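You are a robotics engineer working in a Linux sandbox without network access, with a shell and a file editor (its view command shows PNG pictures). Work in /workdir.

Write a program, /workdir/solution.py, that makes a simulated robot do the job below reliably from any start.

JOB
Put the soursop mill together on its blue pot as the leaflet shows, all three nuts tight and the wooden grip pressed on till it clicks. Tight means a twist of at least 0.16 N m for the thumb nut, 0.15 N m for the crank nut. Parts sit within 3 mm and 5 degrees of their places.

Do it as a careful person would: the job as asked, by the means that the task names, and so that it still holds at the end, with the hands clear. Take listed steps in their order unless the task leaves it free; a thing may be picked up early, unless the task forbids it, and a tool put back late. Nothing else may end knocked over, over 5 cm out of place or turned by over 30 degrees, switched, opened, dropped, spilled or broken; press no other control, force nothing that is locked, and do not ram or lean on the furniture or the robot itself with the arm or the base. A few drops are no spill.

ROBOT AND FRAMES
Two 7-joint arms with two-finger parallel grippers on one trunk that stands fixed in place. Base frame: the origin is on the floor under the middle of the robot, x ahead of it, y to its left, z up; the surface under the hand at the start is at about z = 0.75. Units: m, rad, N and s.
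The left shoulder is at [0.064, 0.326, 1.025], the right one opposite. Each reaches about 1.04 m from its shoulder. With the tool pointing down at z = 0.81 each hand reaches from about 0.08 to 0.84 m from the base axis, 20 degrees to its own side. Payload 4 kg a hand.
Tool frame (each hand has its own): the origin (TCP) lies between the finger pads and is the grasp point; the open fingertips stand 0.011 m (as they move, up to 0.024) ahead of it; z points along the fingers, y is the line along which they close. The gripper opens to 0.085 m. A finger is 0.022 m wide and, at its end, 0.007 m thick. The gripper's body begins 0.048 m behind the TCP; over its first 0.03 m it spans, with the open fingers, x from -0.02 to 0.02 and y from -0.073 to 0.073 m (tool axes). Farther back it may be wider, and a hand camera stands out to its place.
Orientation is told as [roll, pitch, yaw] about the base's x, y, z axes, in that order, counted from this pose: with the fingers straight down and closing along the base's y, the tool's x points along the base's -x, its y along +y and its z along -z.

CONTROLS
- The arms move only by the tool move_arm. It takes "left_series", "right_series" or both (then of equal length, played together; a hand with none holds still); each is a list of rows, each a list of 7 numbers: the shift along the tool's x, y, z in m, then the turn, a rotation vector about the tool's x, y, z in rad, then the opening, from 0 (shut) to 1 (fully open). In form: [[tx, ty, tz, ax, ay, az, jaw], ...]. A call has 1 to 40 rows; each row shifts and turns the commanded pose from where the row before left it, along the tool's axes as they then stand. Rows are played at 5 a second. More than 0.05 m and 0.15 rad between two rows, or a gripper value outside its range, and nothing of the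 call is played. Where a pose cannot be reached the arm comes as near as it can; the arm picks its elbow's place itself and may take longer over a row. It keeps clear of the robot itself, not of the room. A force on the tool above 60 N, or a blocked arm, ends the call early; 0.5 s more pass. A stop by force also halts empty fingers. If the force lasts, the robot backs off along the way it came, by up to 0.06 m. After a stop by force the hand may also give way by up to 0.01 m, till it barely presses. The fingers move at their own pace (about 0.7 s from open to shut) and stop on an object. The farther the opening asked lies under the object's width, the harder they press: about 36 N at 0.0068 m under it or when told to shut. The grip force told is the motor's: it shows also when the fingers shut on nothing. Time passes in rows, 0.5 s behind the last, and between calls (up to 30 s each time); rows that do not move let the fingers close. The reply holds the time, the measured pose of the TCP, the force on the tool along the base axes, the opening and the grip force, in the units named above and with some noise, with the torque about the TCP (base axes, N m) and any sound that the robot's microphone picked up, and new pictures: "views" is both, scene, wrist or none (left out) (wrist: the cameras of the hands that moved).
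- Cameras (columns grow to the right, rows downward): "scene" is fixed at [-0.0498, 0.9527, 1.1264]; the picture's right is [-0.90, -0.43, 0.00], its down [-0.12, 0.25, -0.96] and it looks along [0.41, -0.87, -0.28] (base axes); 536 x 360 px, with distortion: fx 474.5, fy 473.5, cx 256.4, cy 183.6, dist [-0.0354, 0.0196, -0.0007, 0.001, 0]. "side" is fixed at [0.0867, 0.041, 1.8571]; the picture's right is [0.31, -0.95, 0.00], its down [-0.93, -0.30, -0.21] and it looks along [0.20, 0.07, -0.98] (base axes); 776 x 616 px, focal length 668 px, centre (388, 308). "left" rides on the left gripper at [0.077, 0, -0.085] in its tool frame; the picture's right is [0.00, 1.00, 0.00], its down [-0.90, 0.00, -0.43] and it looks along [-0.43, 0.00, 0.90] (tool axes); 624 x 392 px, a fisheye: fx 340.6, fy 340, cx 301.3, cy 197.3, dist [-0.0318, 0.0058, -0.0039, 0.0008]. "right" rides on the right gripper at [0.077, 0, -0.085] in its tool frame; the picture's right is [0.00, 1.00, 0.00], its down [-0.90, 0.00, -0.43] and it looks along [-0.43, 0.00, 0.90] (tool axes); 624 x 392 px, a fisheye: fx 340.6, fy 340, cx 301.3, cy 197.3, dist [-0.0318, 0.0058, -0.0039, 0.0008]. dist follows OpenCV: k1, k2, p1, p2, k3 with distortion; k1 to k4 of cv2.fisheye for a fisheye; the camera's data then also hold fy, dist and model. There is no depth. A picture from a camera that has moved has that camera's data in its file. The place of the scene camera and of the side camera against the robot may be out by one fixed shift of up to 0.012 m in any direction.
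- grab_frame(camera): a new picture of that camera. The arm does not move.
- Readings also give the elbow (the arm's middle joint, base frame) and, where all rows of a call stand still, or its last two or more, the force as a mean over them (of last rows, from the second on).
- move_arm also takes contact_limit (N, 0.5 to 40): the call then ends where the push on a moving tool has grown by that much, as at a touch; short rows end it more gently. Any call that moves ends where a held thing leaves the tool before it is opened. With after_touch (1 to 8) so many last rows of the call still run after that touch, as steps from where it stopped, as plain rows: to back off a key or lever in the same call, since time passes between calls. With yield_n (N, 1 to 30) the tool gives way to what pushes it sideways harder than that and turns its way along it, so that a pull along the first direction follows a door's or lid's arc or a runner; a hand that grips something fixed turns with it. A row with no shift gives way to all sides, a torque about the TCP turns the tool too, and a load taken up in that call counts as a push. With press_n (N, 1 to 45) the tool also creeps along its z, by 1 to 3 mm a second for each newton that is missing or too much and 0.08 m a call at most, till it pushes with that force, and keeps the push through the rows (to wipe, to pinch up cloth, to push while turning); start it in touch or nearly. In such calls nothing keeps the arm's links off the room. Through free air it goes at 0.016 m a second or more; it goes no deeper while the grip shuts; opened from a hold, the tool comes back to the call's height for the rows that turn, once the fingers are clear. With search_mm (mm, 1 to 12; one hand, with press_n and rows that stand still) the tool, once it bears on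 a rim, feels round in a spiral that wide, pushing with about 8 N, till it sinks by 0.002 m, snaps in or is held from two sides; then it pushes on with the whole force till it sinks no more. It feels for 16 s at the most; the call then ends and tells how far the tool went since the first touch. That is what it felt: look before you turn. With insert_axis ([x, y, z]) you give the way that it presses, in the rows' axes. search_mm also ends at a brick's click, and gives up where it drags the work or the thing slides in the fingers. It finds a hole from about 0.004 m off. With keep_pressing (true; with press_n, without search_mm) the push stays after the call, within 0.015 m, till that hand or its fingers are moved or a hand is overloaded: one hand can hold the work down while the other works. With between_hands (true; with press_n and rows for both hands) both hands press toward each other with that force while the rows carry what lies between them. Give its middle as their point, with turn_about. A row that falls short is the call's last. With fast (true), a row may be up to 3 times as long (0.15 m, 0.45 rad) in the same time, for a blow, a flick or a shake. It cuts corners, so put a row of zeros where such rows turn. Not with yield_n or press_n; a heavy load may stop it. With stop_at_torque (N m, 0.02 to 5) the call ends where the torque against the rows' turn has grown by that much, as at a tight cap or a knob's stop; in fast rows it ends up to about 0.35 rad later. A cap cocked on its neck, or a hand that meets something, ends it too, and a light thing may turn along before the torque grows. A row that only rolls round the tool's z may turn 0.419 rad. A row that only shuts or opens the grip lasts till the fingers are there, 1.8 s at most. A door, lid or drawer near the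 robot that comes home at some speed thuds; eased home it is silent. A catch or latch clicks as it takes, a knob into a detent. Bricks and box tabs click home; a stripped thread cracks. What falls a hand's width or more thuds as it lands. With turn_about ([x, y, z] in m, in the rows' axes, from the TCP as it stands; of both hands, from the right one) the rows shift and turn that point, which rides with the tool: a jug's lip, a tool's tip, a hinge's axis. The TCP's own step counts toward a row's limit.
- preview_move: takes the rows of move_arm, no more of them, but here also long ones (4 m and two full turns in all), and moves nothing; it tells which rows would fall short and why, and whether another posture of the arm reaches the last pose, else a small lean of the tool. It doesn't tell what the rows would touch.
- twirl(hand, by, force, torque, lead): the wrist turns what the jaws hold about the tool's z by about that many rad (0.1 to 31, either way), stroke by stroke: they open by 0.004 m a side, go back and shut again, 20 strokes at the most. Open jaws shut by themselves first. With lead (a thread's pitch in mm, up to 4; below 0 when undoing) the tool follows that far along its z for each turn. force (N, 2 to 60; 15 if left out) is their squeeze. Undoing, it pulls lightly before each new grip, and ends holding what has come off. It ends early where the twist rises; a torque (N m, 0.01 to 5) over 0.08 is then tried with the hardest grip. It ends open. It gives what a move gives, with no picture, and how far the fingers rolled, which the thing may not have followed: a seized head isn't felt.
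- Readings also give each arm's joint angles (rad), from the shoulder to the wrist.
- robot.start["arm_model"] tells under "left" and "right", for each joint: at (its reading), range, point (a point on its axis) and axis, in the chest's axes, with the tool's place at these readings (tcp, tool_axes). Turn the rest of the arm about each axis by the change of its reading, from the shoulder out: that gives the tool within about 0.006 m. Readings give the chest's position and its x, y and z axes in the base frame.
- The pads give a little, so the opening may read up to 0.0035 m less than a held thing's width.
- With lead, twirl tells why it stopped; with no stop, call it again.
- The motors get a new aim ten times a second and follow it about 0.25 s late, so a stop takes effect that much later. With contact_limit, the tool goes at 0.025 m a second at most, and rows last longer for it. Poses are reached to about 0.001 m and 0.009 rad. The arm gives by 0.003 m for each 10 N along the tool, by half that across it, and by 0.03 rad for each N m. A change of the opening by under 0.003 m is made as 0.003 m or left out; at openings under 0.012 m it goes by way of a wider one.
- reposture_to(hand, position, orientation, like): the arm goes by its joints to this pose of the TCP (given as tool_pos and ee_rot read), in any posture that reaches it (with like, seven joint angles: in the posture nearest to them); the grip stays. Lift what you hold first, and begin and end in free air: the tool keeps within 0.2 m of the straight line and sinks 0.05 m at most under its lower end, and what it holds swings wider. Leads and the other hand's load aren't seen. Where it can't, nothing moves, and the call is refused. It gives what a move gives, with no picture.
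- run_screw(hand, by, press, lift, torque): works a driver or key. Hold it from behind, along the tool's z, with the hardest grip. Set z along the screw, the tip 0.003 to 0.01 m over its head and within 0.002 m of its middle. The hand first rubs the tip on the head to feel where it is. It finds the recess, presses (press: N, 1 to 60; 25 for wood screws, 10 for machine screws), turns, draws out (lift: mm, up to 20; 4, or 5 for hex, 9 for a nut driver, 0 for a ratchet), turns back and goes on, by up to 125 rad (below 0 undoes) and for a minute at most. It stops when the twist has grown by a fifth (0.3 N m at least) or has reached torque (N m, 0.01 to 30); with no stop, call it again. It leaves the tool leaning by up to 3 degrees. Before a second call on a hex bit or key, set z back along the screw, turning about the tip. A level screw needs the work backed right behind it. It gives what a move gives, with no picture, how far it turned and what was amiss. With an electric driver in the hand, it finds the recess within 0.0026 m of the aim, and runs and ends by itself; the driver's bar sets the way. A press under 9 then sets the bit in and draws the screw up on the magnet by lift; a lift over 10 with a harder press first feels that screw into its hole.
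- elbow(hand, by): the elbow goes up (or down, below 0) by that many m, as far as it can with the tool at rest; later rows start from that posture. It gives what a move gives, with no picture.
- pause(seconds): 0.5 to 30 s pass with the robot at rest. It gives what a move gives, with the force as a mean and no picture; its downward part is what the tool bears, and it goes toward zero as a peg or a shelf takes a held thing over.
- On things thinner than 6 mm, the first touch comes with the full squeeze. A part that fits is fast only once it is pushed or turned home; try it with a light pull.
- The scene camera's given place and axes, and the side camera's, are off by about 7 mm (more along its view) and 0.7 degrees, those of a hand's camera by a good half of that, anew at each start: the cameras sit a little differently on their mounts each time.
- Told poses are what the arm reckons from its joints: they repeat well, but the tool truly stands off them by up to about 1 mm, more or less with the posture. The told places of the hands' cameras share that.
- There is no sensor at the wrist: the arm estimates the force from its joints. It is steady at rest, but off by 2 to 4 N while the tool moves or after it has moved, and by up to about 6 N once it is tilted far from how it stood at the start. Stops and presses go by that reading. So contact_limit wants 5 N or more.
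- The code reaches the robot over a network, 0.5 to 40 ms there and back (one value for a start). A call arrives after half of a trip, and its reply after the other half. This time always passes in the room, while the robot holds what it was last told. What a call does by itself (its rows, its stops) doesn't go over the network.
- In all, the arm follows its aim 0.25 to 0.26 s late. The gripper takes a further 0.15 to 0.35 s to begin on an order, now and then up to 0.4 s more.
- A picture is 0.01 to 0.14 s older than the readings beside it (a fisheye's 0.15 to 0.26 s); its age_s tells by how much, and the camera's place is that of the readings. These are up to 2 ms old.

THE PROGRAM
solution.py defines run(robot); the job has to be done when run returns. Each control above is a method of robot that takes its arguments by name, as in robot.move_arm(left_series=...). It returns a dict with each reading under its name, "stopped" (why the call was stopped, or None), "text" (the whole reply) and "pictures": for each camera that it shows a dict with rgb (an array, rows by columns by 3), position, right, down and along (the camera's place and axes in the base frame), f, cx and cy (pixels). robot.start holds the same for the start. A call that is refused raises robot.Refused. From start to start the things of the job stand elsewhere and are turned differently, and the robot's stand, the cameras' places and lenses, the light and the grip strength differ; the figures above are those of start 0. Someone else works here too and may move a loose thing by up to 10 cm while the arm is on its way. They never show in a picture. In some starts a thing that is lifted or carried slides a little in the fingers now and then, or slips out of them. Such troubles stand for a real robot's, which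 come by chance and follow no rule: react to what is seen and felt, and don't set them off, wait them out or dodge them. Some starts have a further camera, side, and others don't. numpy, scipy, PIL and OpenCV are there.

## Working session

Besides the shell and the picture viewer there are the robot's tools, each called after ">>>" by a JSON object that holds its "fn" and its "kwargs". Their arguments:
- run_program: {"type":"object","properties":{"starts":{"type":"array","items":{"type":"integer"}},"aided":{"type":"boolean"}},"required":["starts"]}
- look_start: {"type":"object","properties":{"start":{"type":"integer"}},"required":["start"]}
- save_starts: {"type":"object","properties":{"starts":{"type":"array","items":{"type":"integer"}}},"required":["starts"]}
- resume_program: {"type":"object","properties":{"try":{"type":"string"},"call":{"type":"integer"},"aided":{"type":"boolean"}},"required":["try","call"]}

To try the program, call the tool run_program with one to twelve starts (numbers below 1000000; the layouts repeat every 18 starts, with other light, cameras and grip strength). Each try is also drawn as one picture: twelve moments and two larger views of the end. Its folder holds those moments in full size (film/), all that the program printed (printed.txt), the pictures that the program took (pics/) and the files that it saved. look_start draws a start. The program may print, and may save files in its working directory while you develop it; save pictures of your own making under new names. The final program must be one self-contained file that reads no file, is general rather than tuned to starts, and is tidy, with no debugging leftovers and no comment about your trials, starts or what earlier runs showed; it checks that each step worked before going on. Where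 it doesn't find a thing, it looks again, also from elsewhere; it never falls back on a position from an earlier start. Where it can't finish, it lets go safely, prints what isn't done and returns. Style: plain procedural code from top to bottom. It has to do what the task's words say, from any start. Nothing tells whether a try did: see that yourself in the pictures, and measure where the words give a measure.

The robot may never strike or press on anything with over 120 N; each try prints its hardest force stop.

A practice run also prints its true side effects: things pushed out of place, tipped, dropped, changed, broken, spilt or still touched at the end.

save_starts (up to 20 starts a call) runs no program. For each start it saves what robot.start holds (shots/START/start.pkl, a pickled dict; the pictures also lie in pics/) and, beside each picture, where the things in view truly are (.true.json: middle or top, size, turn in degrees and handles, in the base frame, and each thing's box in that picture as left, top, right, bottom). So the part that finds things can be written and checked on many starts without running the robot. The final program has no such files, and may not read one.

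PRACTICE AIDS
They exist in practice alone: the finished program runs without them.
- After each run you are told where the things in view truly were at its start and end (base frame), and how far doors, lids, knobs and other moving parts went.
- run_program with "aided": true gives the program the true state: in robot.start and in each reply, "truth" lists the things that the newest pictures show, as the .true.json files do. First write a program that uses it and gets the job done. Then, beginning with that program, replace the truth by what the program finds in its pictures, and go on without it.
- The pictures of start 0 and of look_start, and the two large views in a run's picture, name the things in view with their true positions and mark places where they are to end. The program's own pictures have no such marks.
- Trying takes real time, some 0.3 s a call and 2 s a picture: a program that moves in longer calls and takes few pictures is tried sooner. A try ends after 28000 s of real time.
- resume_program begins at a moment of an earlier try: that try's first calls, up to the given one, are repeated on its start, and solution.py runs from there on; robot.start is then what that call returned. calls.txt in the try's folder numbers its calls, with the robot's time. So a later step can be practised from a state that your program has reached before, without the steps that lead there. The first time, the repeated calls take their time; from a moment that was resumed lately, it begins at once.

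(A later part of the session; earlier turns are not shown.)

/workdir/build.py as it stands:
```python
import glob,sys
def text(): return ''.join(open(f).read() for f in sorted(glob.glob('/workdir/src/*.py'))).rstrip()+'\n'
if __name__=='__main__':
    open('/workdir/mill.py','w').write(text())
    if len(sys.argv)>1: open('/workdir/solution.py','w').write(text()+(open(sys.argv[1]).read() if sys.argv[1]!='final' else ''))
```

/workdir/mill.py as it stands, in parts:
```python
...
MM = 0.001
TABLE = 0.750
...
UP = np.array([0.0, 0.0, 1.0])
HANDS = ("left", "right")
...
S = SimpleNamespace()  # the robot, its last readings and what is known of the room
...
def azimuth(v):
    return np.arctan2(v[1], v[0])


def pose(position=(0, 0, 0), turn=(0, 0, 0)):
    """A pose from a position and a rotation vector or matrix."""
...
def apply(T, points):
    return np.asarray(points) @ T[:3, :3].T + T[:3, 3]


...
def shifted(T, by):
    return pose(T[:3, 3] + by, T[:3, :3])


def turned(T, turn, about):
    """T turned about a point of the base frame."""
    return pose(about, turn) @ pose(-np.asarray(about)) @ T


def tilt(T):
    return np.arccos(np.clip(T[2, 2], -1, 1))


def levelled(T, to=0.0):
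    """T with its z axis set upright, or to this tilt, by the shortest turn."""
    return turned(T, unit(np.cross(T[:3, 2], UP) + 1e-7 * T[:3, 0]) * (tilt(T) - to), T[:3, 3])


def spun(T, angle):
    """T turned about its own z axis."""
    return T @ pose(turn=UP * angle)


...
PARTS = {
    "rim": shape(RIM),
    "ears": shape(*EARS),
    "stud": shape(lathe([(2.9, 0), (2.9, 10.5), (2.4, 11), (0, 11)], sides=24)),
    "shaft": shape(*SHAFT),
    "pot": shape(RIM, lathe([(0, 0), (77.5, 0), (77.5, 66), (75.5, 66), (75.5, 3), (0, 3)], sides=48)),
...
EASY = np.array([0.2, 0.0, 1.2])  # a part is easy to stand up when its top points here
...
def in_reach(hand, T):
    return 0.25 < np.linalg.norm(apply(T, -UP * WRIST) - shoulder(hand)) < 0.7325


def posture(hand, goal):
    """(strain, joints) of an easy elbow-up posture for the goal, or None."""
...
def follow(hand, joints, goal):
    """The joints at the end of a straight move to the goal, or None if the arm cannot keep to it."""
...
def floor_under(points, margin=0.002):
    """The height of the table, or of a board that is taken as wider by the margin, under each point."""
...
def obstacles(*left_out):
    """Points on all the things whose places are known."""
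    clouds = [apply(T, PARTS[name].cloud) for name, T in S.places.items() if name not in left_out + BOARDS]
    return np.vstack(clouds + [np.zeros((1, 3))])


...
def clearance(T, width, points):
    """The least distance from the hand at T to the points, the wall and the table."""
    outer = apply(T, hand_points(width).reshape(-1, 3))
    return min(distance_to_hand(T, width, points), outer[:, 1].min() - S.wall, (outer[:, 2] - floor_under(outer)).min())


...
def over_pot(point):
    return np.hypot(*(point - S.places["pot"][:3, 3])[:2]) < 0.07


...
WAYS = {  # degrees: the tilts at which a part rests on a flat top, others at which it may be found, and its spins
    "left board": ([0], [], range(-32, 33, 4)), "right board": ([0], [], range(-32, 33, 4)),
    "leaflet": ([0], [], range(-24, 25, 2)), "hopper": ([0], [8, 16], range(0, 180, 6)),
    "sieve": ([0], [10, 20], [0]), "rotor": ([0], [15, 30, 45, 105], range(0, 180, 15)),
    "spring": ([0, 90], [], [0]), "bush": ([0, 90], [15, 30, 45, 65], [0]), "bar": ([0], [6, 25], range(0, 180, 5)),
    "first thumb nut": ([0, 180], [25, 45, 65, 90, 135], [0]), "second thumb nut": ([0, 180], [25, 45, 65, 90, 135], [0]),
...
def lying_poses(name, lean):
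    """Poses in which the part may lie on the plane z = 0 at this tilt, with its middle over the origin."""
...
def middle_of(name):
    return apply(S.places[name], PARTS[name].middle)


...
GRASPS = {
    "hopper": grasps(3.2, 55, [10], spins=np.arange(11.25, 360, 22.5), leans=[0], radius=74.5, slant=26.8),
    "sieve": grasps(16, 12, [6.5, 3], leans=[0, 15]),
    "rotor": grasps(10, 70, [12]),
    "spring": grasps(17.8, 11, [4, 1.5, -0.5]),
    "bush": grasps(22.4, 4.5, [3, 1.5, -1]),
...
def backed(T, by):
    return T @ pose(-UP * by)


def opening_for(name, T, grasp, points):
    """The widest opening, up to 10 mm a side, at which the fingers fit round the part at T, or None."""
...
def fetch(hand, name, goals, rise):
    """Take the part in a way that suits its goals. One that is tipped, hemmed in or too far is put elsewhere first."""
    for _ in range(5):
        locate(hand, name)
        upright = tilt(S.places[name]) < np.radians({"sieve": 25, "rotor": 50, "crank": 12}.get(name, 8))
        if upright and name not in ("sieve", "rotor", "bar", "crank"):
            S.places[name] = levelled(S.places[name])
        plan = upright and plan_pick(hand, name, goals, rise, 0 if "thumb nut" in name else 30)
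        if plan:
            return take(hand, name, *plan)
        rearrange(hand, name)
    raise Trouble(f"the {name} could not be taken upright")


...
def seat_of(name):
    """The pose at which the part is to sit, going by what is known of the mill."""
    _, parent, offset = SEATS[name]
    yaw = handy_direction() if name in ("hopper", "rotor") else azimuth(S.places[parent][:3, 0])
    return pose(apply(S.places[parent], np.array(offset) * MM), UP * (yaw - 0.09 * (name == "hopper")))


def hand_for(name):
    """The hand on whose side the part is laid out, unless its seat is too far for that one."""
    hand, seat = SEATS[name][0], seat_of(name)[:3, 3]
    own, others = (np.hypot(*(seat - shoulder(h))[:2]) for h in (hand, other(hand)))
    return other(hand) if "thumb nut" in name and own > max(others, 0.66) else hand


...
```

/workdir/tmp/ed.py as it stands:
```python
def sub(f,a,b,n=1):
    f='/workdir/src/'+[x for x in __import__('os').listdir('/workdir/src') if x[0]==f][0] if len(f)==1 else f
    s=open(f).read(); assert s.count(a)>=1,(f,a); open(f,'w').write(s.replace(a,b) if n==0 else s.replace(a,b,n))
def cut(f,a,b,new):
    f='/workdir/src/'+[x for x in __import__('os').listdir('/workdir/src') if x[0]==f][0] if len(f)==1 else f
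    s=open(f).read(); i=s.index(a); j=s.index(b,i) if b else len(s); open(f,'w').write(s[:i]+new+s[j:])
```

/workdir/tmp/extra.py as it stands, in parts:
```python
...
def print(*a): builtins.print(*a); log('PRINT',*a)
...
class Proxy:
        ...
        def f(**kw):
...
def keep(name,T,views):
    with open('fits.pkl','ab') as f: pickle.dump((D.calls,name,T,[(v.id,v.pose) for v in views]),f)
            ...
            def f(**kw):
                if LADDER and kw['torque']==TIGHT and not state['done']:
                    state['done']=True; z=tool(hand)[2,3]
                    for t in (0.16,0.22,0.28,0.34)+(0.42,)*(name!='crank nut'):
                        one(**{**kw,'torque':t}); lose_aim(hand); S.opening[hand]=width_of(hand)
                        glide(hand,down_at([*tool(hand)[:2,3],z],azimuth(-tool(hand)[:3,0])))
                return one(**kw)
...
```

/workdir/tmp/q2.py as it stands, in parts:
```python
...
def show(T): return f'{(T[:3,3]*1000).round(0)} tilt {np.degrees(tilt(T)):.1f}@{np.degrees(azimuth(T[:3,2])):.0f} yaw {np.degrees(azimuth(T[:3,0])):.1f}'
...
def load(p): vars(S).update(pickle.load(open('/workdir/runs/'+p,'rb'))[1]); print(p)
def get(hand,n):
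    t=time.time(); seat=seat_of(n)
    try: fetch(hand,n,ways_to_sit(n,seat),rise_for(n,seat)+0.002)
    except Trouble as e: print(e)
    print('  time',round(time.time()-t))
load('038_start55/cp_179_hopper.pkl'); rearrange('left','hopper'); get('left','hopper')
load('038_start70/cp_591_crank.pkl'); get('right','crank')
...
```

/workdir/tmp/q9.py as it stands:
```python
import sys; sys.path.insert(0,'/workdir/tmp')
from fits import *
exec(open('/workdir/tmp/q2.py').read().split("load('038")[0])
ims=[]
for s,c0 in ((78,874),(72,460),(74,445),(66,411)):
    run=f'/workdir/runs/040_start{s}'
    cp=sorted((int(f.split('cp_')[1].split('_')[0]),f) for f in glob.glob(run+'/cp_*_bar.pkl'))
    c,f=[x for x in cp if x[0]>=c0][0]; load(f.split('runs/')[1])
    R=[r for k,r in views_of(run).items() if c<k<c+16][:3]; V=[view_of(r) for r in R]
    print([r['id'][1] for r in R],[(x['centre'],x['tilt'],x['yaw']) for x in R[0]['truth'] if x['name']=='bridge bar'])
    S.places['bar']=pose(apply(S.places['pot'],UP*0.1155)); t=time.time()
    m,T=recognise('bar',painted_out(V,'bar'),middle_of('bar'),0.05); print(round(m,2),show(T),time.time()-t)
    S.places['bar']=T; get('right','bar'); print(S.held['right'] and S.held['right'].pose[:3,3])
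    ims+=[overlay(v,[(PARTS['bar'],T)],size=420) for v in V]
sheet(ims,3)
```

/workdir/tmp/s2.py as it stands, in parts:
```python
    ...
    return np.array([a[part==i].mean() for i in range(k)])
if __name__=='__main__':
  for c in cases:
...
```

View /workdir/tmp/m.png

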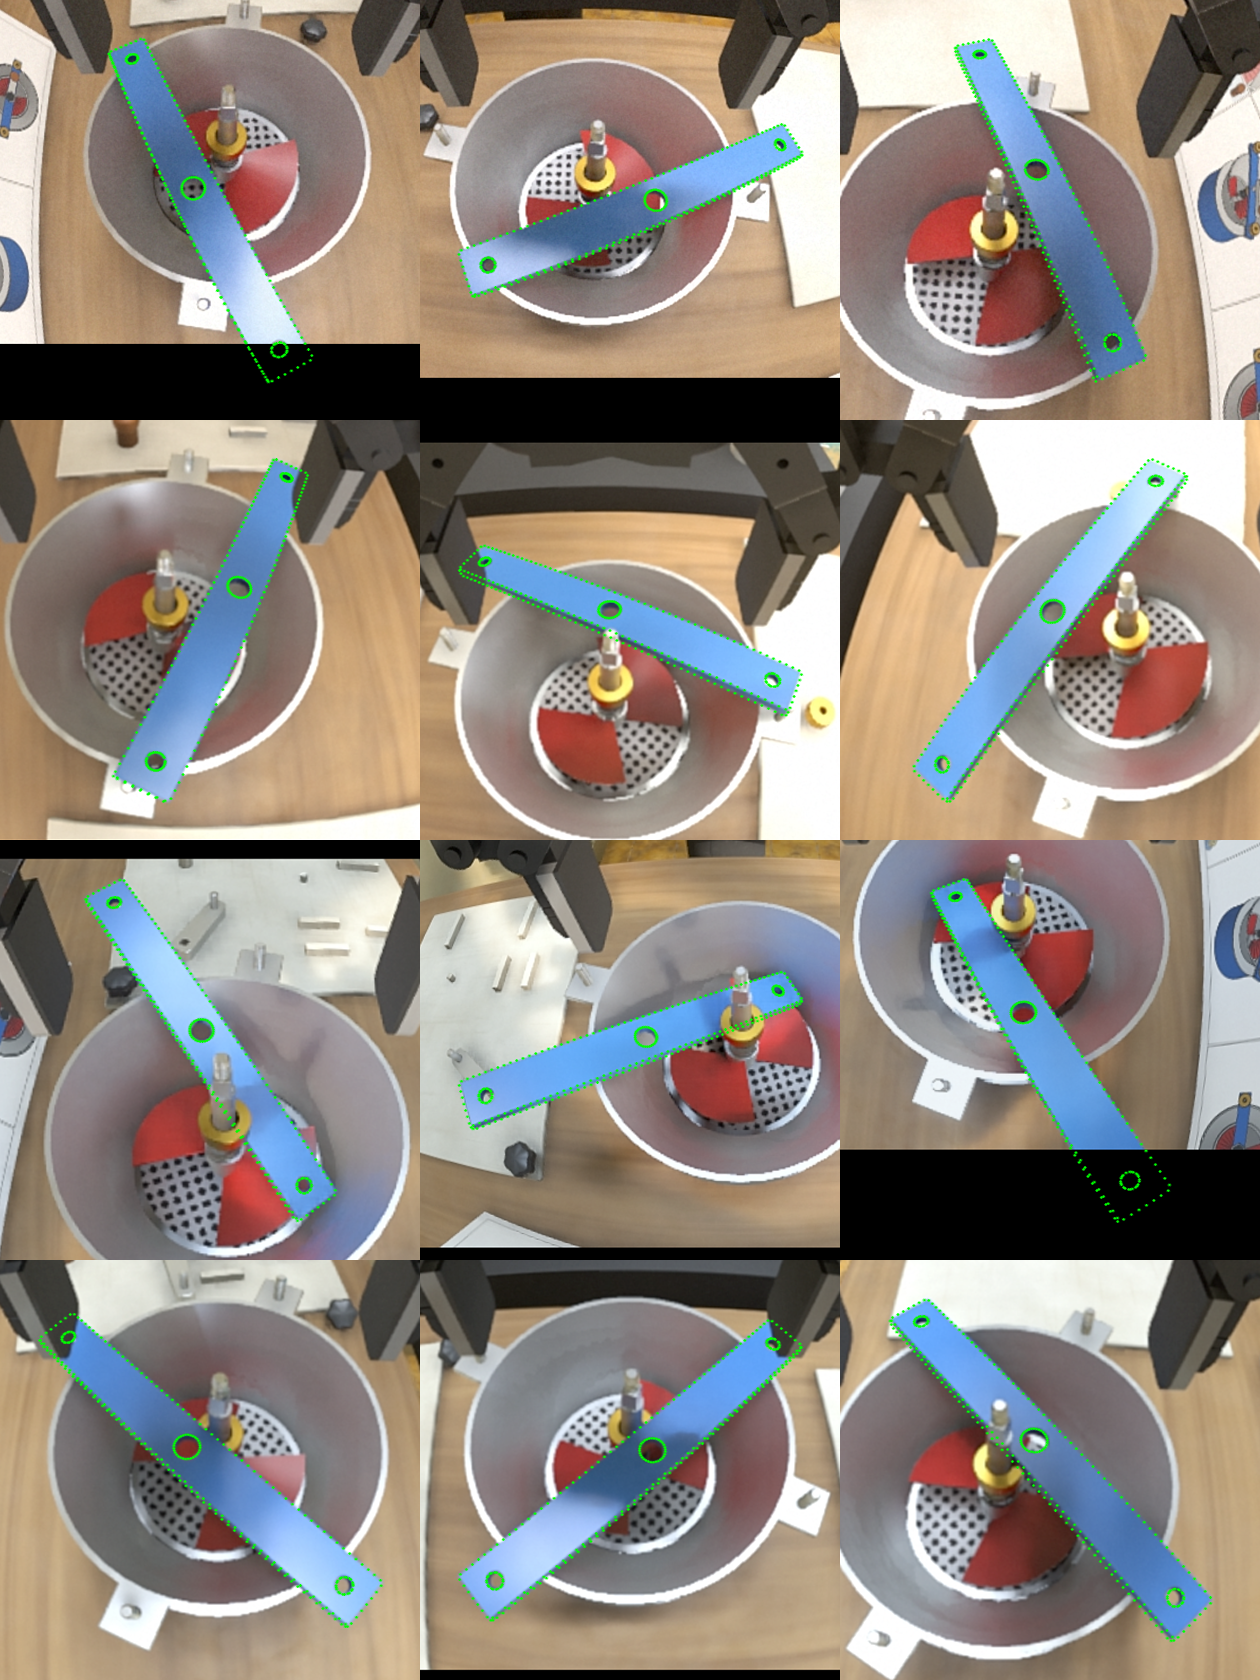

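```bash
cd /workdir && cat > tmp/e1.py <<'EOF'
from ed import *
sub('i','{"sieve": 25, "rotor": 50, "crank": 12}','{"sieve": 25, "rotor": 50, "bar": 30, "crank": 12}')
EOF
PYTHONPATH=tmp python3 tmp/e1.py && python3 build.py && python3 tmp/q9.py 2>&1 | grep -v "^\[" ; python3 tmp/q2.py | cut -c1-100 | head -50
```

```text
040_start78/cp_876_bar.pkl
0.7 [550. 130. 866.] tilt 0.0@102 yaw 112.5 7.493381500244141
  take right bar 0
  time 0
040_start72/cp_462_bar.pkl
0.64 [445. 113. 872.] tilt 6.8@-142 yaw 60.2 5.581185340881348
  take right bar 15
  time 0
040_start74/cp_447_bar.pkl
0.64 [598. -16. 857.] tilt 19.5@106 yaw 121.2 5.2292420864105225
  take right bar 0
  time 0
040_start66/cp_413_bar.pkl
0.62 [412.  56. 866.] tilt 0.0@119 yaw 132.4 5.260285377502441
  take right bar 0
  time 0
038_start55/cp_179_hopper.pkl
  take left hopper 27
  down [512. 544. 753.] tilt 0.0@120 yaw 131.7
  take left hopper 27
  time 0
038_start70/cp_591_crank.pkl
  take right crank 90
  down [ 443. -111.  768.] tilt 82.4@150 yaw -120.9
  take right crank 45
  down [ 407. -100.  753.] tilt 0.0@90 yaw -96.0
  take right crank 0
  time 0
038_start70/cp_763_crank.pkl
  take right crank 90
  down [ 520. -523.  769.] tilt 90.0@119 yaw -150.8
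  take right crank 60
  down [ 519. -439.  761.] tilt 0.0@-121 yaw 53.3
  take right crank 0
  time 1
038_start80/cp_841_crank_nut.pkl
  take right crank nut 15
  time 5
038_start80/cp_841_crank_nut.pkl
  take right crank nut 150
  down [436. -60. 768.] tilt 90.0@150 yaw 60.0
  take right crank nut 45
  down [416. -56. 753.] tilt 0.0@90 yaw 180.0
  take right crank nut 15
  time 6
034_start62/cp_583_first_thumb_nut.pkl
  take left first thumb nut 135
  down [456. 419. 773.] tilt 90.0@-120 yaw 150.0
  take left first thumb nut 30
  down [452. 412. 761.] tilt 0.0@90 yaw 180.0
  take left first thumb nut 0
  time 0
038_start80/cp_841_crank_nut.pkl
  take right crank nut 135
  down [437. -57. 768.] tilt 90.0@175 yaw 84.6
  take right crank nut 45
  down [368.   4. 753.] tilt 0.0@85 yaw 174.6
  take right crank nut 15
  time 6
034_start62/cp_583_first_thumb_nut.pkl
  take left first thumb nut 120
  down [457. 419. 773.] tilt 90.0@-125 yaw 144.6
  take left first thumb nut 30
  down [452. 412. 761.] tilt 0.0@85 yaw 174.6
  take left first thumb nut 0
  time 1
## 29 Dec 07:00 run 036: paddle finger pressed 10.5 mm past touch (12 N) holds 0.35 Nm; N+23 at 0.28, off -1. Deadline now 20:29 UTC
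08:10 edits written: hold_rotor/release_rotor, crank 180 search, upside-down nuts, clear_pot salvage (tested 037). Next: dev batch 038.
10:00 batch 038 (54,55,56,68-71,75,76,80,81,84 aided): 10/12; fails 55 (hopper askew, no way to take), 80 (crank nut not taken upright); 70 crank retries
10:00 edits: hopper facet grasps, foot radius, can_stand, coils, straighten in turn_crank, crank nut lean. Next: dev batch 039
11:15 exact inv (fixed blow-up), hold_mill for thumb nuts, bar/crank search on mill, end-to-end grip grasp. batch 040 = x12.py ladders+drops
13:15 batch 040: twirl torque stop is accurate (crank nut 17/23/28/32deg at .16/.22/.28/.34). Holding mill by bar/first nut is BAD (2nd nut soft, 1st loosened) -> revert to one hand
```

```bash
cd /workdir && cat > tmp/z1.py <<'EOF'
import io,contextlib
exec(open('/workdir/tmp/q2.py').read().split("load('038")[0])
rng=np.random.default_rng(int(sys.argv[1])); names=sys.argv[3:]; N=int(sys.argv[2])
TILTS={'hopper':[0],'sieve':[0],'rotor':[15,105],'spring':[0,90,90],'bush':[0,90],'bar':[0],'first thumb nut':[0,180,40,40],'crank':[0,90,165],'crank nut':[0,36,170],'grip':[0,85,85]}
_sd=mill.set_down
def sd(h,p):
    n=S.held[h].name; _sd(h,p); T=S.places[n]
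    if 'nut' in n and 60<np.degrees(tilt(T))<120:
        c=apply(T,PARTS[n].middle); T=levelled(T,np.radians(40 if 'thumb' in n else 36)); T=shifted(T,c-apply(T,PARTS[n].middle))
        P=apply(T,PARTS[n].cloud); S.places[n]=shifted(T,-UP*(P[:,2]-floor_under(P,0)).min())
mill.set_down=sd
runs=sorted(glob.glob('/workdir/runs/039_*'))
for n in names:
    res=collections.Counter(); t0=time.time()
    for i in range(N):
        run=runs[rng.integers(len(runs))]
        cps=sorted((int(f.split('cp_')[1].split('_')[0]),f) for f in glob.glob(run+'/cp_*_'+n.replace(' ','_')+'.pkl') if f.split('cp_')[1].split('_',1)[1]==n.replace(' ','_')+'.pkl')
        if not cps: continue
        with contextlib.redirect_stdout(io.StringIO()): load(cps[0][1].split('runs/')[1])
        if n not in S.places: continue
        a,b=middle_of(n),seat_of(n)[:3,3]; pts=obstacles(n); tl=TILTS[n][rng.integers(len(TILTS[n]))]
        for k in range(200):
            p=a+(b-a)*rng.uniform(0,1)+rng.normal(0,0.05,3)
            L=lying_poses(n,np.radians(tl)); T=L[rng.integers(len(L))]; T=shifted(turned(T,UP*rng.uniform(0,6.28),(0,0,0)),[p[0],p[1],TABLE])
            P=apply(T,PARTS[n].cloud); f=floor_under(P,0)
            if np.ptp(f)>0 and (PARTS[n].radius<0.035 or k<100) or over_pot(p) or np.hypot(*(p-S.places['pot'][:3,3])[:2])<0.078 or p[0]<0.27 or p[0]>0.72: continue
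            T=shifted(T,UP*(f-P[:,2]).max())
            if cKDTree(pts).query(apply(T,PARTS[n].cloud))[0].min()>0.003: break
        T=shifted(T,UP*rng.uniform(-0.001,0.0005))
        if n in('spring','bush') and T[:3,2]@(EASY-T[:3,3])<0: T=T@pose(2*PARTS[n].middle,(0,np.pi,0))
        if len(WAYS[n][2])==1: T=spun(T,azimuth(T[2,:2]))
        S.places[n]=T; S.held={h:None for h in HANDS}; keep=dict(S.places)
        o=io.StringIO()
        with contextlib.redirect_stdout(o): get(hand_for(n),n)
        o=o.getvalue(); ok=any(S.held.values()); res[tl,ok]+=1
        if not ok:
            d=np.hypot(*(apply(T,PARTS[n].middle)-keep['pot'][:3,3])[:2]); near=cKDTree(pts).query(apply(T,PARTS[n].cloud))[0].min()
            tag=f'{n.replace(" ","_")}_{sys.argv[1]}_{i}'; pickle.dump((cps[0][1],keep),open(f'/workdir/tmp/fz/{tag}.pkl','wb'))
            print('  FAIL',tag,run[-2:],show(T),f'pot {d*1000:.0f} near {near*1000:.0f} takes',o.count('take '),o.strip().split('\n')[-2][:30],flush=True)
    print(n,sorted(res.items()),round(time.time()-t0),flush=True)
EOF
mkdir -p tmp/fz; (OMP_NUM_THREADS=1 timeout 500 python3 tmp/z1.py 1 30 spring bush "first thumb nut" grip sieve > tmp/z1a.txt 2>&1 &) ; OMP_NUM_THREADS=1 timeout 500 python3 tmp/z1.py 2 24 crank rotor bar "crank nut" hopper > tmp/z1b.txt 2>&1; cat tmp/z1a.txt tmp/z1b.txt
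```

```text
  FAIL spring_1_1 77 [556.  39. 758.] tilt 90.0@-159 yaw 9.6 pot 104 near 16 takes 2 there is no way to take the sp
  FAIL spring_1_6 86 [476. -43. 758.] tilt 90.0@157 yaw -15.8 pot 96 near 10 takes 1 there is no way to take the sp
  FAIL spring_1_11 79 [ 536. -124.  759.] tilt 90.0@80 yaw -118.3 pot 102 near 11 takes 1 there is no way to take the sp
  FAIL spring_1_15 73 [532. -71. 758.] tilt 90.0@-154 yaw 38.2 pot 124 near 35 takes 1 there is no way to take the sp
  FAIL spring_1_18 79 [ 609. -160.  758.] tilt 90.0@157 yaw -54.8 pot 121 near 33 takes 1 there is no way to take the sp
  FAIL spring_1_27 88 [543. -93. 758.] tilt 90.0@98 yaw 92.3 pot 111 near 20 takes 1 there is no way to take the sp
spring [((0, True), 11), ((90, False), 6), ((90, True), 13)] 40
  FAIL bush_1_3 85 [443.   2. 761.] tilt 90.0@-162 yaw -73.2 pot 137 near 48 takes 5 the bush could not be taken up
  FAIL crank_2_1 87 [ 583. -189.  773.] tilt 165.0@97 yaw 164.1 pot 163 near 72 takes 1 there is no way to take the cr
  FAIL crank_2_3 89 [536. -36. 773.] tilt 165.0@-168 yaw -101.1 pot 147 near 32 takes 1 there is no way to take the cr
  FAIL crank_2_4 77 [453.  -2. 779.] tilt 90.0@-148 yaw 121.7 pot 169 near 56 takes 5 the crank could not be taken u
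  FAIL crank_2_5 86 [ 540. -211.  787.] tilt 165.0@-123 yaw -32.7 pot 290 near 45 takes 1 there is no way to take the cr
  FAIL crank_2_7 77 [491. -82. 776.] tilt 165.0@-168 yaw 161.5 pot 226 near 5 takes 2 there is no way to take the cr
  FAIL crank_2_8 77 [455.  38. 766.] tilt 165.0@-101 yaw -119.5 pot 161 near 42 takes 1 there is no way to take the cr
  FAIL crank_2_11 77 [406. 142. 762.] tilt 90.0@24 yaw -66.4 pot 108 near 12 takes 1 there is no way to take the cr
  FAIL crank_2_13 83 [ 355. -112.  781.] tilt 165.0@107 yaw -151.2 pot 229 near 88 takes 1 there is no way to take the cr
  FAIL crank_2_14 79 [ 517. -168.  781.] tilt 90.0@100 yaw 10.4 pot 131 near 26 takes 1 there is no way to take the cr
  FAIL crank_2_18 79 [698.  20. 749.] tilt 0.0@0 yaw -72.7 pot 110 near 23 takes 1 there is no way to take the cr
crank [((0, False), 1), ((0, True), 6), ((90, False), 3), ((90, True), 6), ((165, False), 6)] 19
  FAIL rotor_2_9 88 [ 563. -143.  794.] tilt 105.0@104 yaw -149.9 pot 119 near 4 takes 1 there is no way to take the ro
  FAIL rotor_2_13 86 [ 527. -119.  794.] tilt 105.0@120 yaw 114.5 pot 129 near 10 takes 2 there is no way to take the ro
  FAIL rotor_2_15 83 [ 494. -122.  799.] tilt 105.0@95 yaw 4.4 pot 137 near 11 takes 2 there is no way to take the ro
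rotor [((15, True), 9), ((105, False), 3), ((105, True), 12)] 17
  FAIL bar_2_0 89 [491. -15. 749.] tilt 0.0@0 yaw 162.8 pot 156 near 7 takes 1 there is no way to take the ba
  FAIL bar_2_1 89 [535. -33. 749.] tilt 0.0@0 yaw -26.6 pot 124 near 18 takes 1 there is no way to take the ba
  FAIL bar_2_2 82 [360.  -0. 750.] tilt 0.0@0 yaw -42.1 pot 106 near 15 takes 1 there is no way to take the ba
  FAIL bar_2_3 89 [655. -64. 750.] tilt 0.0@0 yaw -3.1 pot 101 near 9 takes 1 there is no way to take the ba
  FAIL bar_2_4 88 [495. -38. 750.] tilt 0.0@0 yaw 137.8 pot 109 near 15 takes 1 there is no way to take the ba
  FAIL bar_2_5 83 [344. -85. 749.] tilt 0.0@0 yaw -3.7 pot 185 near 64 takes 1 there is no way to take the ba
  FAIL bar_2_6 85 [386. -17. 750.] tilt 0.0@0 yaw -176.4 pot 152 near 60 takes 1 there is no way to take the ba
  FAIL bar_2_7 79 [ 523. -116.  749.] tilt 0.0@0 yaw 112.7 pot 114 near 15 takes 1 there is no way to take the ba
  FAIL bar_2_8 85 [370.  23. 749.] tilt 0.0@0 yaw 20.0 pot 116 near 3 takes 1 there is no way to take the ba
  FAIL bar_2_9 77 [458.  37. 750.] tilt 0.0@0 yaw 172.6 pot 130 near 18 takes 2 there is no way to take the ba
  FAIL bar_2_10 85 [304.  66. 750.] tilt 0.0@0 yaw 138.2 pot 121 near 28 takes 1 there is no way to take the ba
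  FAIL bar_2_11 79 [ 626. -154.  749.] tilt 0.0@0 yaw 10.9 pot 123 near 33 takes 1 there is no way to take the ba
  FAIL bar_2_12 77 [429. 135. 750.] tilt 0.0@0 yaw 70.0 pot 110 near 13 takes 1 there is no way to take the ba
  FAIL bar_2_14 77 [496.   7. 750.] tilt 0.0@0 yaw -169.0 pot 138 near 6 takes 2 there is no way to take the ba
  FAIL bar_2_15 86 [473. -72. 750.] tilt 0.0@0 yaw -162.7 pot 127 near 23 takes 1 there is no way to take the ba
  FAIL bar_2_17 87 [ 533. -120.  750.] tilt 0.0@0 yaw -0.7 pot 107 near 12 takes 1 there is no way to take the ba
  FAIL bar_2_18 82 [ 403. -228.  758.] tilt 0.0@0 yaw 155.6 pot 296 near 9 takes 2 there is no way to take the ba
  FAIL bar_2_19 78 [476.  -8. 750.] tilt 0.0@0 yaw -15.5 pot 122 near 31 takes 1 there is no way to take the ba
  FAIL bar_2_20 83 [ 459. -282.  758.] tilt 0.0@0 yaw 13.2 pot 342 near 8 takes 2 there is no way to take the ba
  FAIL bar_2_21 85 [385.  -8. 750.] tilt 0.0@0 yaw 8.6 pot 143 near 48 takes 1 there is no way to take the ba
  FAIL bar_2_22 73 [ 380. -249.  758.] tilt 0.0@0 yaw 21.2 pot 324 near 11 takes 2 there is no way to take the ba
  FAIL bar_2_23 98 [506.  44. 750.] tilt 0.0@0 yaw -6.8 pot 107 near 11 takes 1 there is no way to take the ba
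bar [((0, False), 22), ((0, True), 2)] 8
  FAIL crank_nut_2_19 86 [ 583. -116.  767.] tilt 170.0@7 yaw -83.3 pot 190 near 95 takes 1 there is no way to take the cr
crank nut [((0, True), 10), ((36, True), 3), ((170, False), 1), ((170, True), 6)] 28
hopper [((0, True), 24)] 4
```

```bash
cd /workdir && cat tmp/z1a.txt | tail -n +8; cat tmp/sl2.py; for r in 034 038 039 040; do python3 tmp/sl2.py $r; done | cut -c1-200
```

```text
  FAIL bush_1_3 85 [443.   2. 761.] tilt 90.0@-162 yaw -73.2 pot 137 near 48 takes 5 the bush could not be taken up
  FAIL bush_1_11 89 [717. -77. 761.] tilt 90.0@-160 yaw 110.5 pot 136 near 47 takes 5 the bush could not be taken up
  FAIL bush_1_12 87 [ 571. -119.  749.] tilt 0.0@0 yaw -34.8 pot 100 near 12 takes 1 there is no way to take the bu
  FAIL bush_1_16 98 [651. -50. 761.] tilt 90.0@133 yaw -53.1 pot 207 near 48 takes 5 the bush could not be taken up
import sys,glob,pickle,re,numpy as np
sys.path.insert(0,'/workdir/tmp')
def stream(f):
    with open(f,'rb') as h:
        while True:
            try: yield pickle.load(h)
            except EOFError: return
N={'pot':'enamel catch pot','hopper':'mill hopper','sieve':'sieve disc','rotor':'red paddle rotor','spring':'coil spring','bush':'brass bush','bar':'bridge bar','crank':'crank arm','crank nut':'crank nut','grip':'wooden crank grip','first thumb nut':'thumb nut','second thumb nut':'thumb nut'}
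for run in sorted(sum((glob.glob('/workdir/runs/'+a+'*') for a in sys.argv[1:]),[])):
    if not glob.glob(run+'/log.txt'): continue
    L=open(run+'/log.txt').read().split('\n')
    ev=[(int(m[1]),m[2]) for l in L for m in [re.match(r'\[(\d+) \d+s\] PRINT.*the (.*) slipped out',l)] if m]
    if not ev or not glob.glob(run+'/views.pkl'): continue
    V=[(r['id'][1],r['truth'],r['places'].get('pot')) for r in stream(run+'/views.pkl')]
    tr={int(l.split()[0]):l for l in open(run+'/trace.txt')}
    for c,name in ev:
        pos=np.array([float(x) for x in re.findall(r'-?\d+\.?\d*',tr[c][tr[c].index('['):tr[c].index(']')])])
        pot=[v[2] for v in V if v[0]<=c][-1][:3,3]*1000
        after=[t for v in V if v[0]>c for t in (v[1] or []) if t['name']==N[name]][:1]
        s=f"{np.array(after[0]['centre'])*1000} t{after[0]['tilt']} d{np.hypot(*(np.array(after[0]['centre'])*1000-pot)[:2]):.0f}" if after else '?'
        print(run.split('/')[-1],c,name,tr[c].split()[2],'hand',pos.round(),f'd{np.hypot(*(pos-pot)[:2]):.0f}','->',s, 'OK' if 'together' in L[-3]+L[-2]+L[-4] else '')
038_start69 145 hopper move_arm hand [540. 286. 977.] d304 -> [530. 371. 799.] t0 d390 OK
038_start69 479 spring move_arm hand [ 568. -382.  834.] d364 -> [ 595. -402.  766.] t90 d385 OK
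038_start69 702 bush move_arm hand [ 440. -225.  793.] d244 -> [ 441. -226.  755.] t0 d244 OK
038_start70 1242 crank move_arm hand [ 559. -494.  782.] d514 -> [ 612. -527.  765.] t0 d547 OK
038_start75 407 bar reposture_to hand [ 443. -225.  891.] d316 -> [ 436. -234.  771.] t0 d327 OK
039_start78 521 bar reposture_to hand [527.  84. 955.] d18 -> [539.  76. 869.] t180 d28 
039_start86 396 bar move_arm hand [ 382. -293.  843.] d364 -> [ 383. -293.  771.] t0 d364 OK
039_start89 813 grip reposture_to hand [691. -27. 952.] d84 -> [712. -41. 763.] t84 d108 
040_start72 88 grip move_arm hand [ 516. -118.  828.] d234 -> [ 527. -137.  771.] t85 d255 
040_start78 218 hopper move_arm hand [558.  27. 953.] d79 -> [536.  89. 849.] t13 d14 
040_start78 449 rotor reposture_to hand [ 640. -279.  906.] d394 -> [ 669. -307.  800.] t15 d430 
040_start78 744 bush move_arm hand [630. -69. 793.] d196 -> [630. -71. 755.] t0 d198 
040_start81 91 grip move_arm hand [ 419. -241.  832.] d286 -> [ 489. -209.  771.] t85 d274 
040_start81 443 bush move_arm hand [ 465. -272.  801.] d325 -> [ 465. -270.  763.] t0 d324 
040_start83 185 sieve move_arm hand [382. 291. 939.] d244 -> [383. 294. 768.] t0 d246 
040_start83 525 first thumb nut move_arm hand [431. 364. 870.] d305 -> [374. 447. 766.] t180 d396 
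040_start86 131 hopper move_arm hand [546. 202. 878.] d157 -> [551. 274. 799.] t0 d228 OK
040_start86 706 second thumb nut reposture_to hand [534. 221. 974.] d172 -> [524. 138. 880.] t0 d90 OK
040_start89 90 grip move_arm hand [ 587. -379.  848.] d417 -> [ 563. -373.  771.] t84 d416 OK
040_start89 195 hopper move_arm hand [674. 378. 877.] d344 -> [663. 462. 799.] t0 d427 OK
040_start89 261 hopper move_arm hand [672. 382. 877.] d348 -> [666. 451. 799.] t0 d416 OK
040_start89 594 bar reposture_to hand [ 576. -223.  871.] d267 -> [ 580. -220.  773.] t7 d263 OK
040_start89 870 second thumb nut move_arm hand [496. 412. 807.] d402 -> [658. 124. 880.] t0 d90 OK
```

```bash
cd /workdir && cat > tmp/z2.py <<'EOF'
exec(open('/workdir/tmp/q2.py').read().split("load('038")[0])
def case(tag):
    cp,places=pickle.load(open(f'/workdir/tmp/fz/{tag}.pkl','rb')); load(cp.split('runs/')[1]); S.places=dict(places); S.held={h:None for h in HANDS}
    return tag.rsplit('_',2)[0].replace('_',' ')
def why(n):
    T=S.places[n]; points=obstacles(n); print(n,show(T))
    for hand in HANDS:
        cnt=collections.Counter()
        for g in GRASPS[n]:
            here=T@g.pose
            if here[2,2]>-0.45: continue
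            lean=round(np.degrees(np.pi-tilt(g.pose)))
            if not in_reach(hand,here): cnt[lean,'reach']+=1; continue
            if clearance(here,g.width,np.zeros((1,3)))<MM: cnt[lean,'floor']+=1; continue
            o=opening_for(n,T,g,points)
            if not o: cnt[lean,'opening']+=1; continue
            high=posture(hand,backed(here,0.06))
            if not high or follow(hand,high[1],here) is None: cnt[lean,'posture']+=1; continue
            cnt[lean,'ok']+=1
        print(' ',hand,sorted(cnt.items()))
if __name__=='__main__':
  for tag in sys.argv[1:]:
    n=case(tag); why(n); get(hand_for(n),n)
EOF
python3 tmp/z2.py bar_2_5 bar_2_6 bar_2_20 bush_1_3 bush_1_16 crank_2_4 | cut -c1-330; cat tmp/z1a.txt | tail -n +12
```

```text
039_start83/cp_369_bar.pkl
bar [344. -85. 749.] tilt 0.0@0 yaw -3.7
  left [((0, 'floor'), 12), ((15, 'floor'), 24), ((30, 'floor'), 16)]
  right [((0, 'floor'), 12), ((15, 'floor'), 24), ((30, 'floor'), 16)]
there is no way to take the bar
  time 0
039_start85/cp_453_bar.pkl
bar [386. -17. 750.] tilt 0.0@0 yaw -176.4
  left [((0, 'floor'), 10), ((0, 'opening'), 2), ((15, 'floor'), 24), ((30, 'floor'), 16)]
  right [((0, 'floor'), 10), ((0, 'opening'), 2), ((15, 'floor'), 24), ((30, 'floor'), 16)]
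there is no way to take the bar
  time 0
039_start83/cp_369_bar.pkl
bar [ 459. -282.  758.] tilt 0.0@0 yaw 13.2
  left [((0, 'floor'), 4), ((0, 'reach'), 8), ((15, 'floor'), 12), ((15, 'reach'), 12), ((30, 'floor'), 8), ((30, 'reach'), 8)]
  right [((0, 'floor'), 10), ((0, 'opening'), 2), ((15, 'floor'), 24), ((30, 'floor'), 12), ((30, 'reach'), 4)]
  take right grip 0
  down [ 572. -164.  761.] tilt 0.0@156 yaw -145.7
there is no way to take the bar
  time 0
039_start85/cp_401_bush.pkl
bush [443.   2. 761.] tilt 90.0@-162 yaw -73.2
  left [((30, 'floor'), 17), ((30, 'posture'), 1), ((45, 'floor'), 40), ((45, 'ok'), 1), ((45, 'opening'), 1), ((60, 'floor'), 32), ((60, 'opening'), 10), ((75, 'floor'), 34), ((75, 'ok'), 4), ((75, 'opening'), 10), ((75, 'reach'), 6), ((90, 'floor'), 26), ((90, 'ok'), 6), ((90, 'opening'), 16), ((90, 'reach'), 6)]
  right [((30, 'floor'), 17), ((30, 'posture'), 1), ((45, 'floor'), 36), ((45, 'ok'), 1), ((45, 'opening'), 1), ((45, 'reach'), 4), ((60, 'floor'), 32), ((60, 'opening'), 10), ((75, 'floor'), 40), ((75, 'ok'), 4), ((75, 'opening'), 10), ((90, 'floor'), 32), ((90, 'ok'), 6), ((90, 'opening'), 16)]
  take right bush 90
  down [480. -69. 772.] tilt 90.0@168 yaw -103.2
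  take right bush 90
  down [ 468. -189.  772.] tilt 90.0@168 yaw -103.2
  take right bush 90
  down [ 480. -117.  772.] tilt 90.0@168 yaw -103.2
  take right bush 90
  down [ 468. -189.  772.] tilt 90.0@168 yaw -103.2
  take right bush 90
  down [ 480. -117.  772.] tilt 90.0@168 yaw -103.2
the bush could not be taken upright
  time 13
039_start98/cp_321_bush.pkl
bush [651. -50. 761.] tilt 90.0@133 yaw -53.1
  left [((30, 'floor'), 17), ((30, 'opening'), 1), ((45, 'floor'), 36), ((45, 'opening'), 6), ((60, 'floor'), 32), ((60, 'ok'), 4), ((60, 'opening'), 6), ((75, 'floor'), 34), ((75, 'ok'), 7), ((75, 'opening'), 7), ((75, 'reach'), 6), ((90, 'floor'), 16), ((90, 'ok'), 14), ((90, 'posture'), 6), ((90, 'reach'), 18)]
  right [((30, 'floor'), 17), ((30, 'opening'), 1), ((45, 'floor'), 24), ((45, 'opening'), 6), ((45, 'reach'), 12), ((60, 'floor'), 20), ((60, 'ok'), 4), ((60, 'opening'), 6), ((60, 'reach'), 12), ((75, 'floor'), 22), ((75, 'ok'), 5), ((75, 'opening'), 7), ((75, 'posture'), 2), ((75, 'reach'), 18), ((90, 'floor'), 16), ((90, 'ok
  take right bush 90
  down [432. -57. 764.] tilt 90.0@163 yaw -23.1
  take right bush 90
  down [408.  -7. 764.] tilt 90.0@-167 yaw 6.9
  take right bush 90
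  down [432. -57. 764.] tilt 90.0@163 yaw -23.1
  take right bush 90
  down [408.  -7. 764.] tilt 90.0@-167 yaw 6.9
  take right bush 90
  down [432. -57. 764.] tilt 90.0@163 yaw -23.1
the bush could not be taken upright
  time 14
039_start77/cp_628_crank.pkl
crank [453.  -2. 779.] tilt 90.0@-148 yaw 121.7
  left [((45, 'floor'), 4), ((60, 'floor'), 4), ((90, 'ok'), 12)]
  right [((45, 'floor'), 4), ((60, 'floor'), 4), ((90, 'ok'), 12)]
  take right crank 90
  down [ 501. -206.  791.] tilt 90.0@152 yaw 61.7
  take right crank 90
  down [ 485. -383.  783.] tilt 90.0@122 yaw 31.7
  take right crank 90
  down [ 545. -383.  783.] tilt 90.0@122 yaw 31.7
  take right crank 90
  down [ 485. -383.  783.] tilt 90.0@122 yaw 31.7
  take right crank 90
  down [ 545. -383.  783.] tilt 90.0@122 yaw 31.7
the crank could not be taken upright
  time 2
  FAIL bush_1_17 83 [491. -27. 750.] tilt 0.0@0 yaw 146.8 pot 94 near 6 takes 1 there is no way to take the bu
  FAIL bush_1_19 73 [ 367. -345.  769.] tilt 90.0@135 yaw 28.2 pot 416 near 20 takes 5 the bush could not be taken up
  FAIL bush_1_20 98 [ 526. -292.  769.] tilt 90.0@173 yaw 82.0 pot 431 near 23 takes 5 the bush could not be taken up
  FAIL bush_1_22 73 [532. -43. 750.] tilt 0.0@0 yaw -164.8 pot 93 near 5 takes 1 there is no way to take the bu
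```

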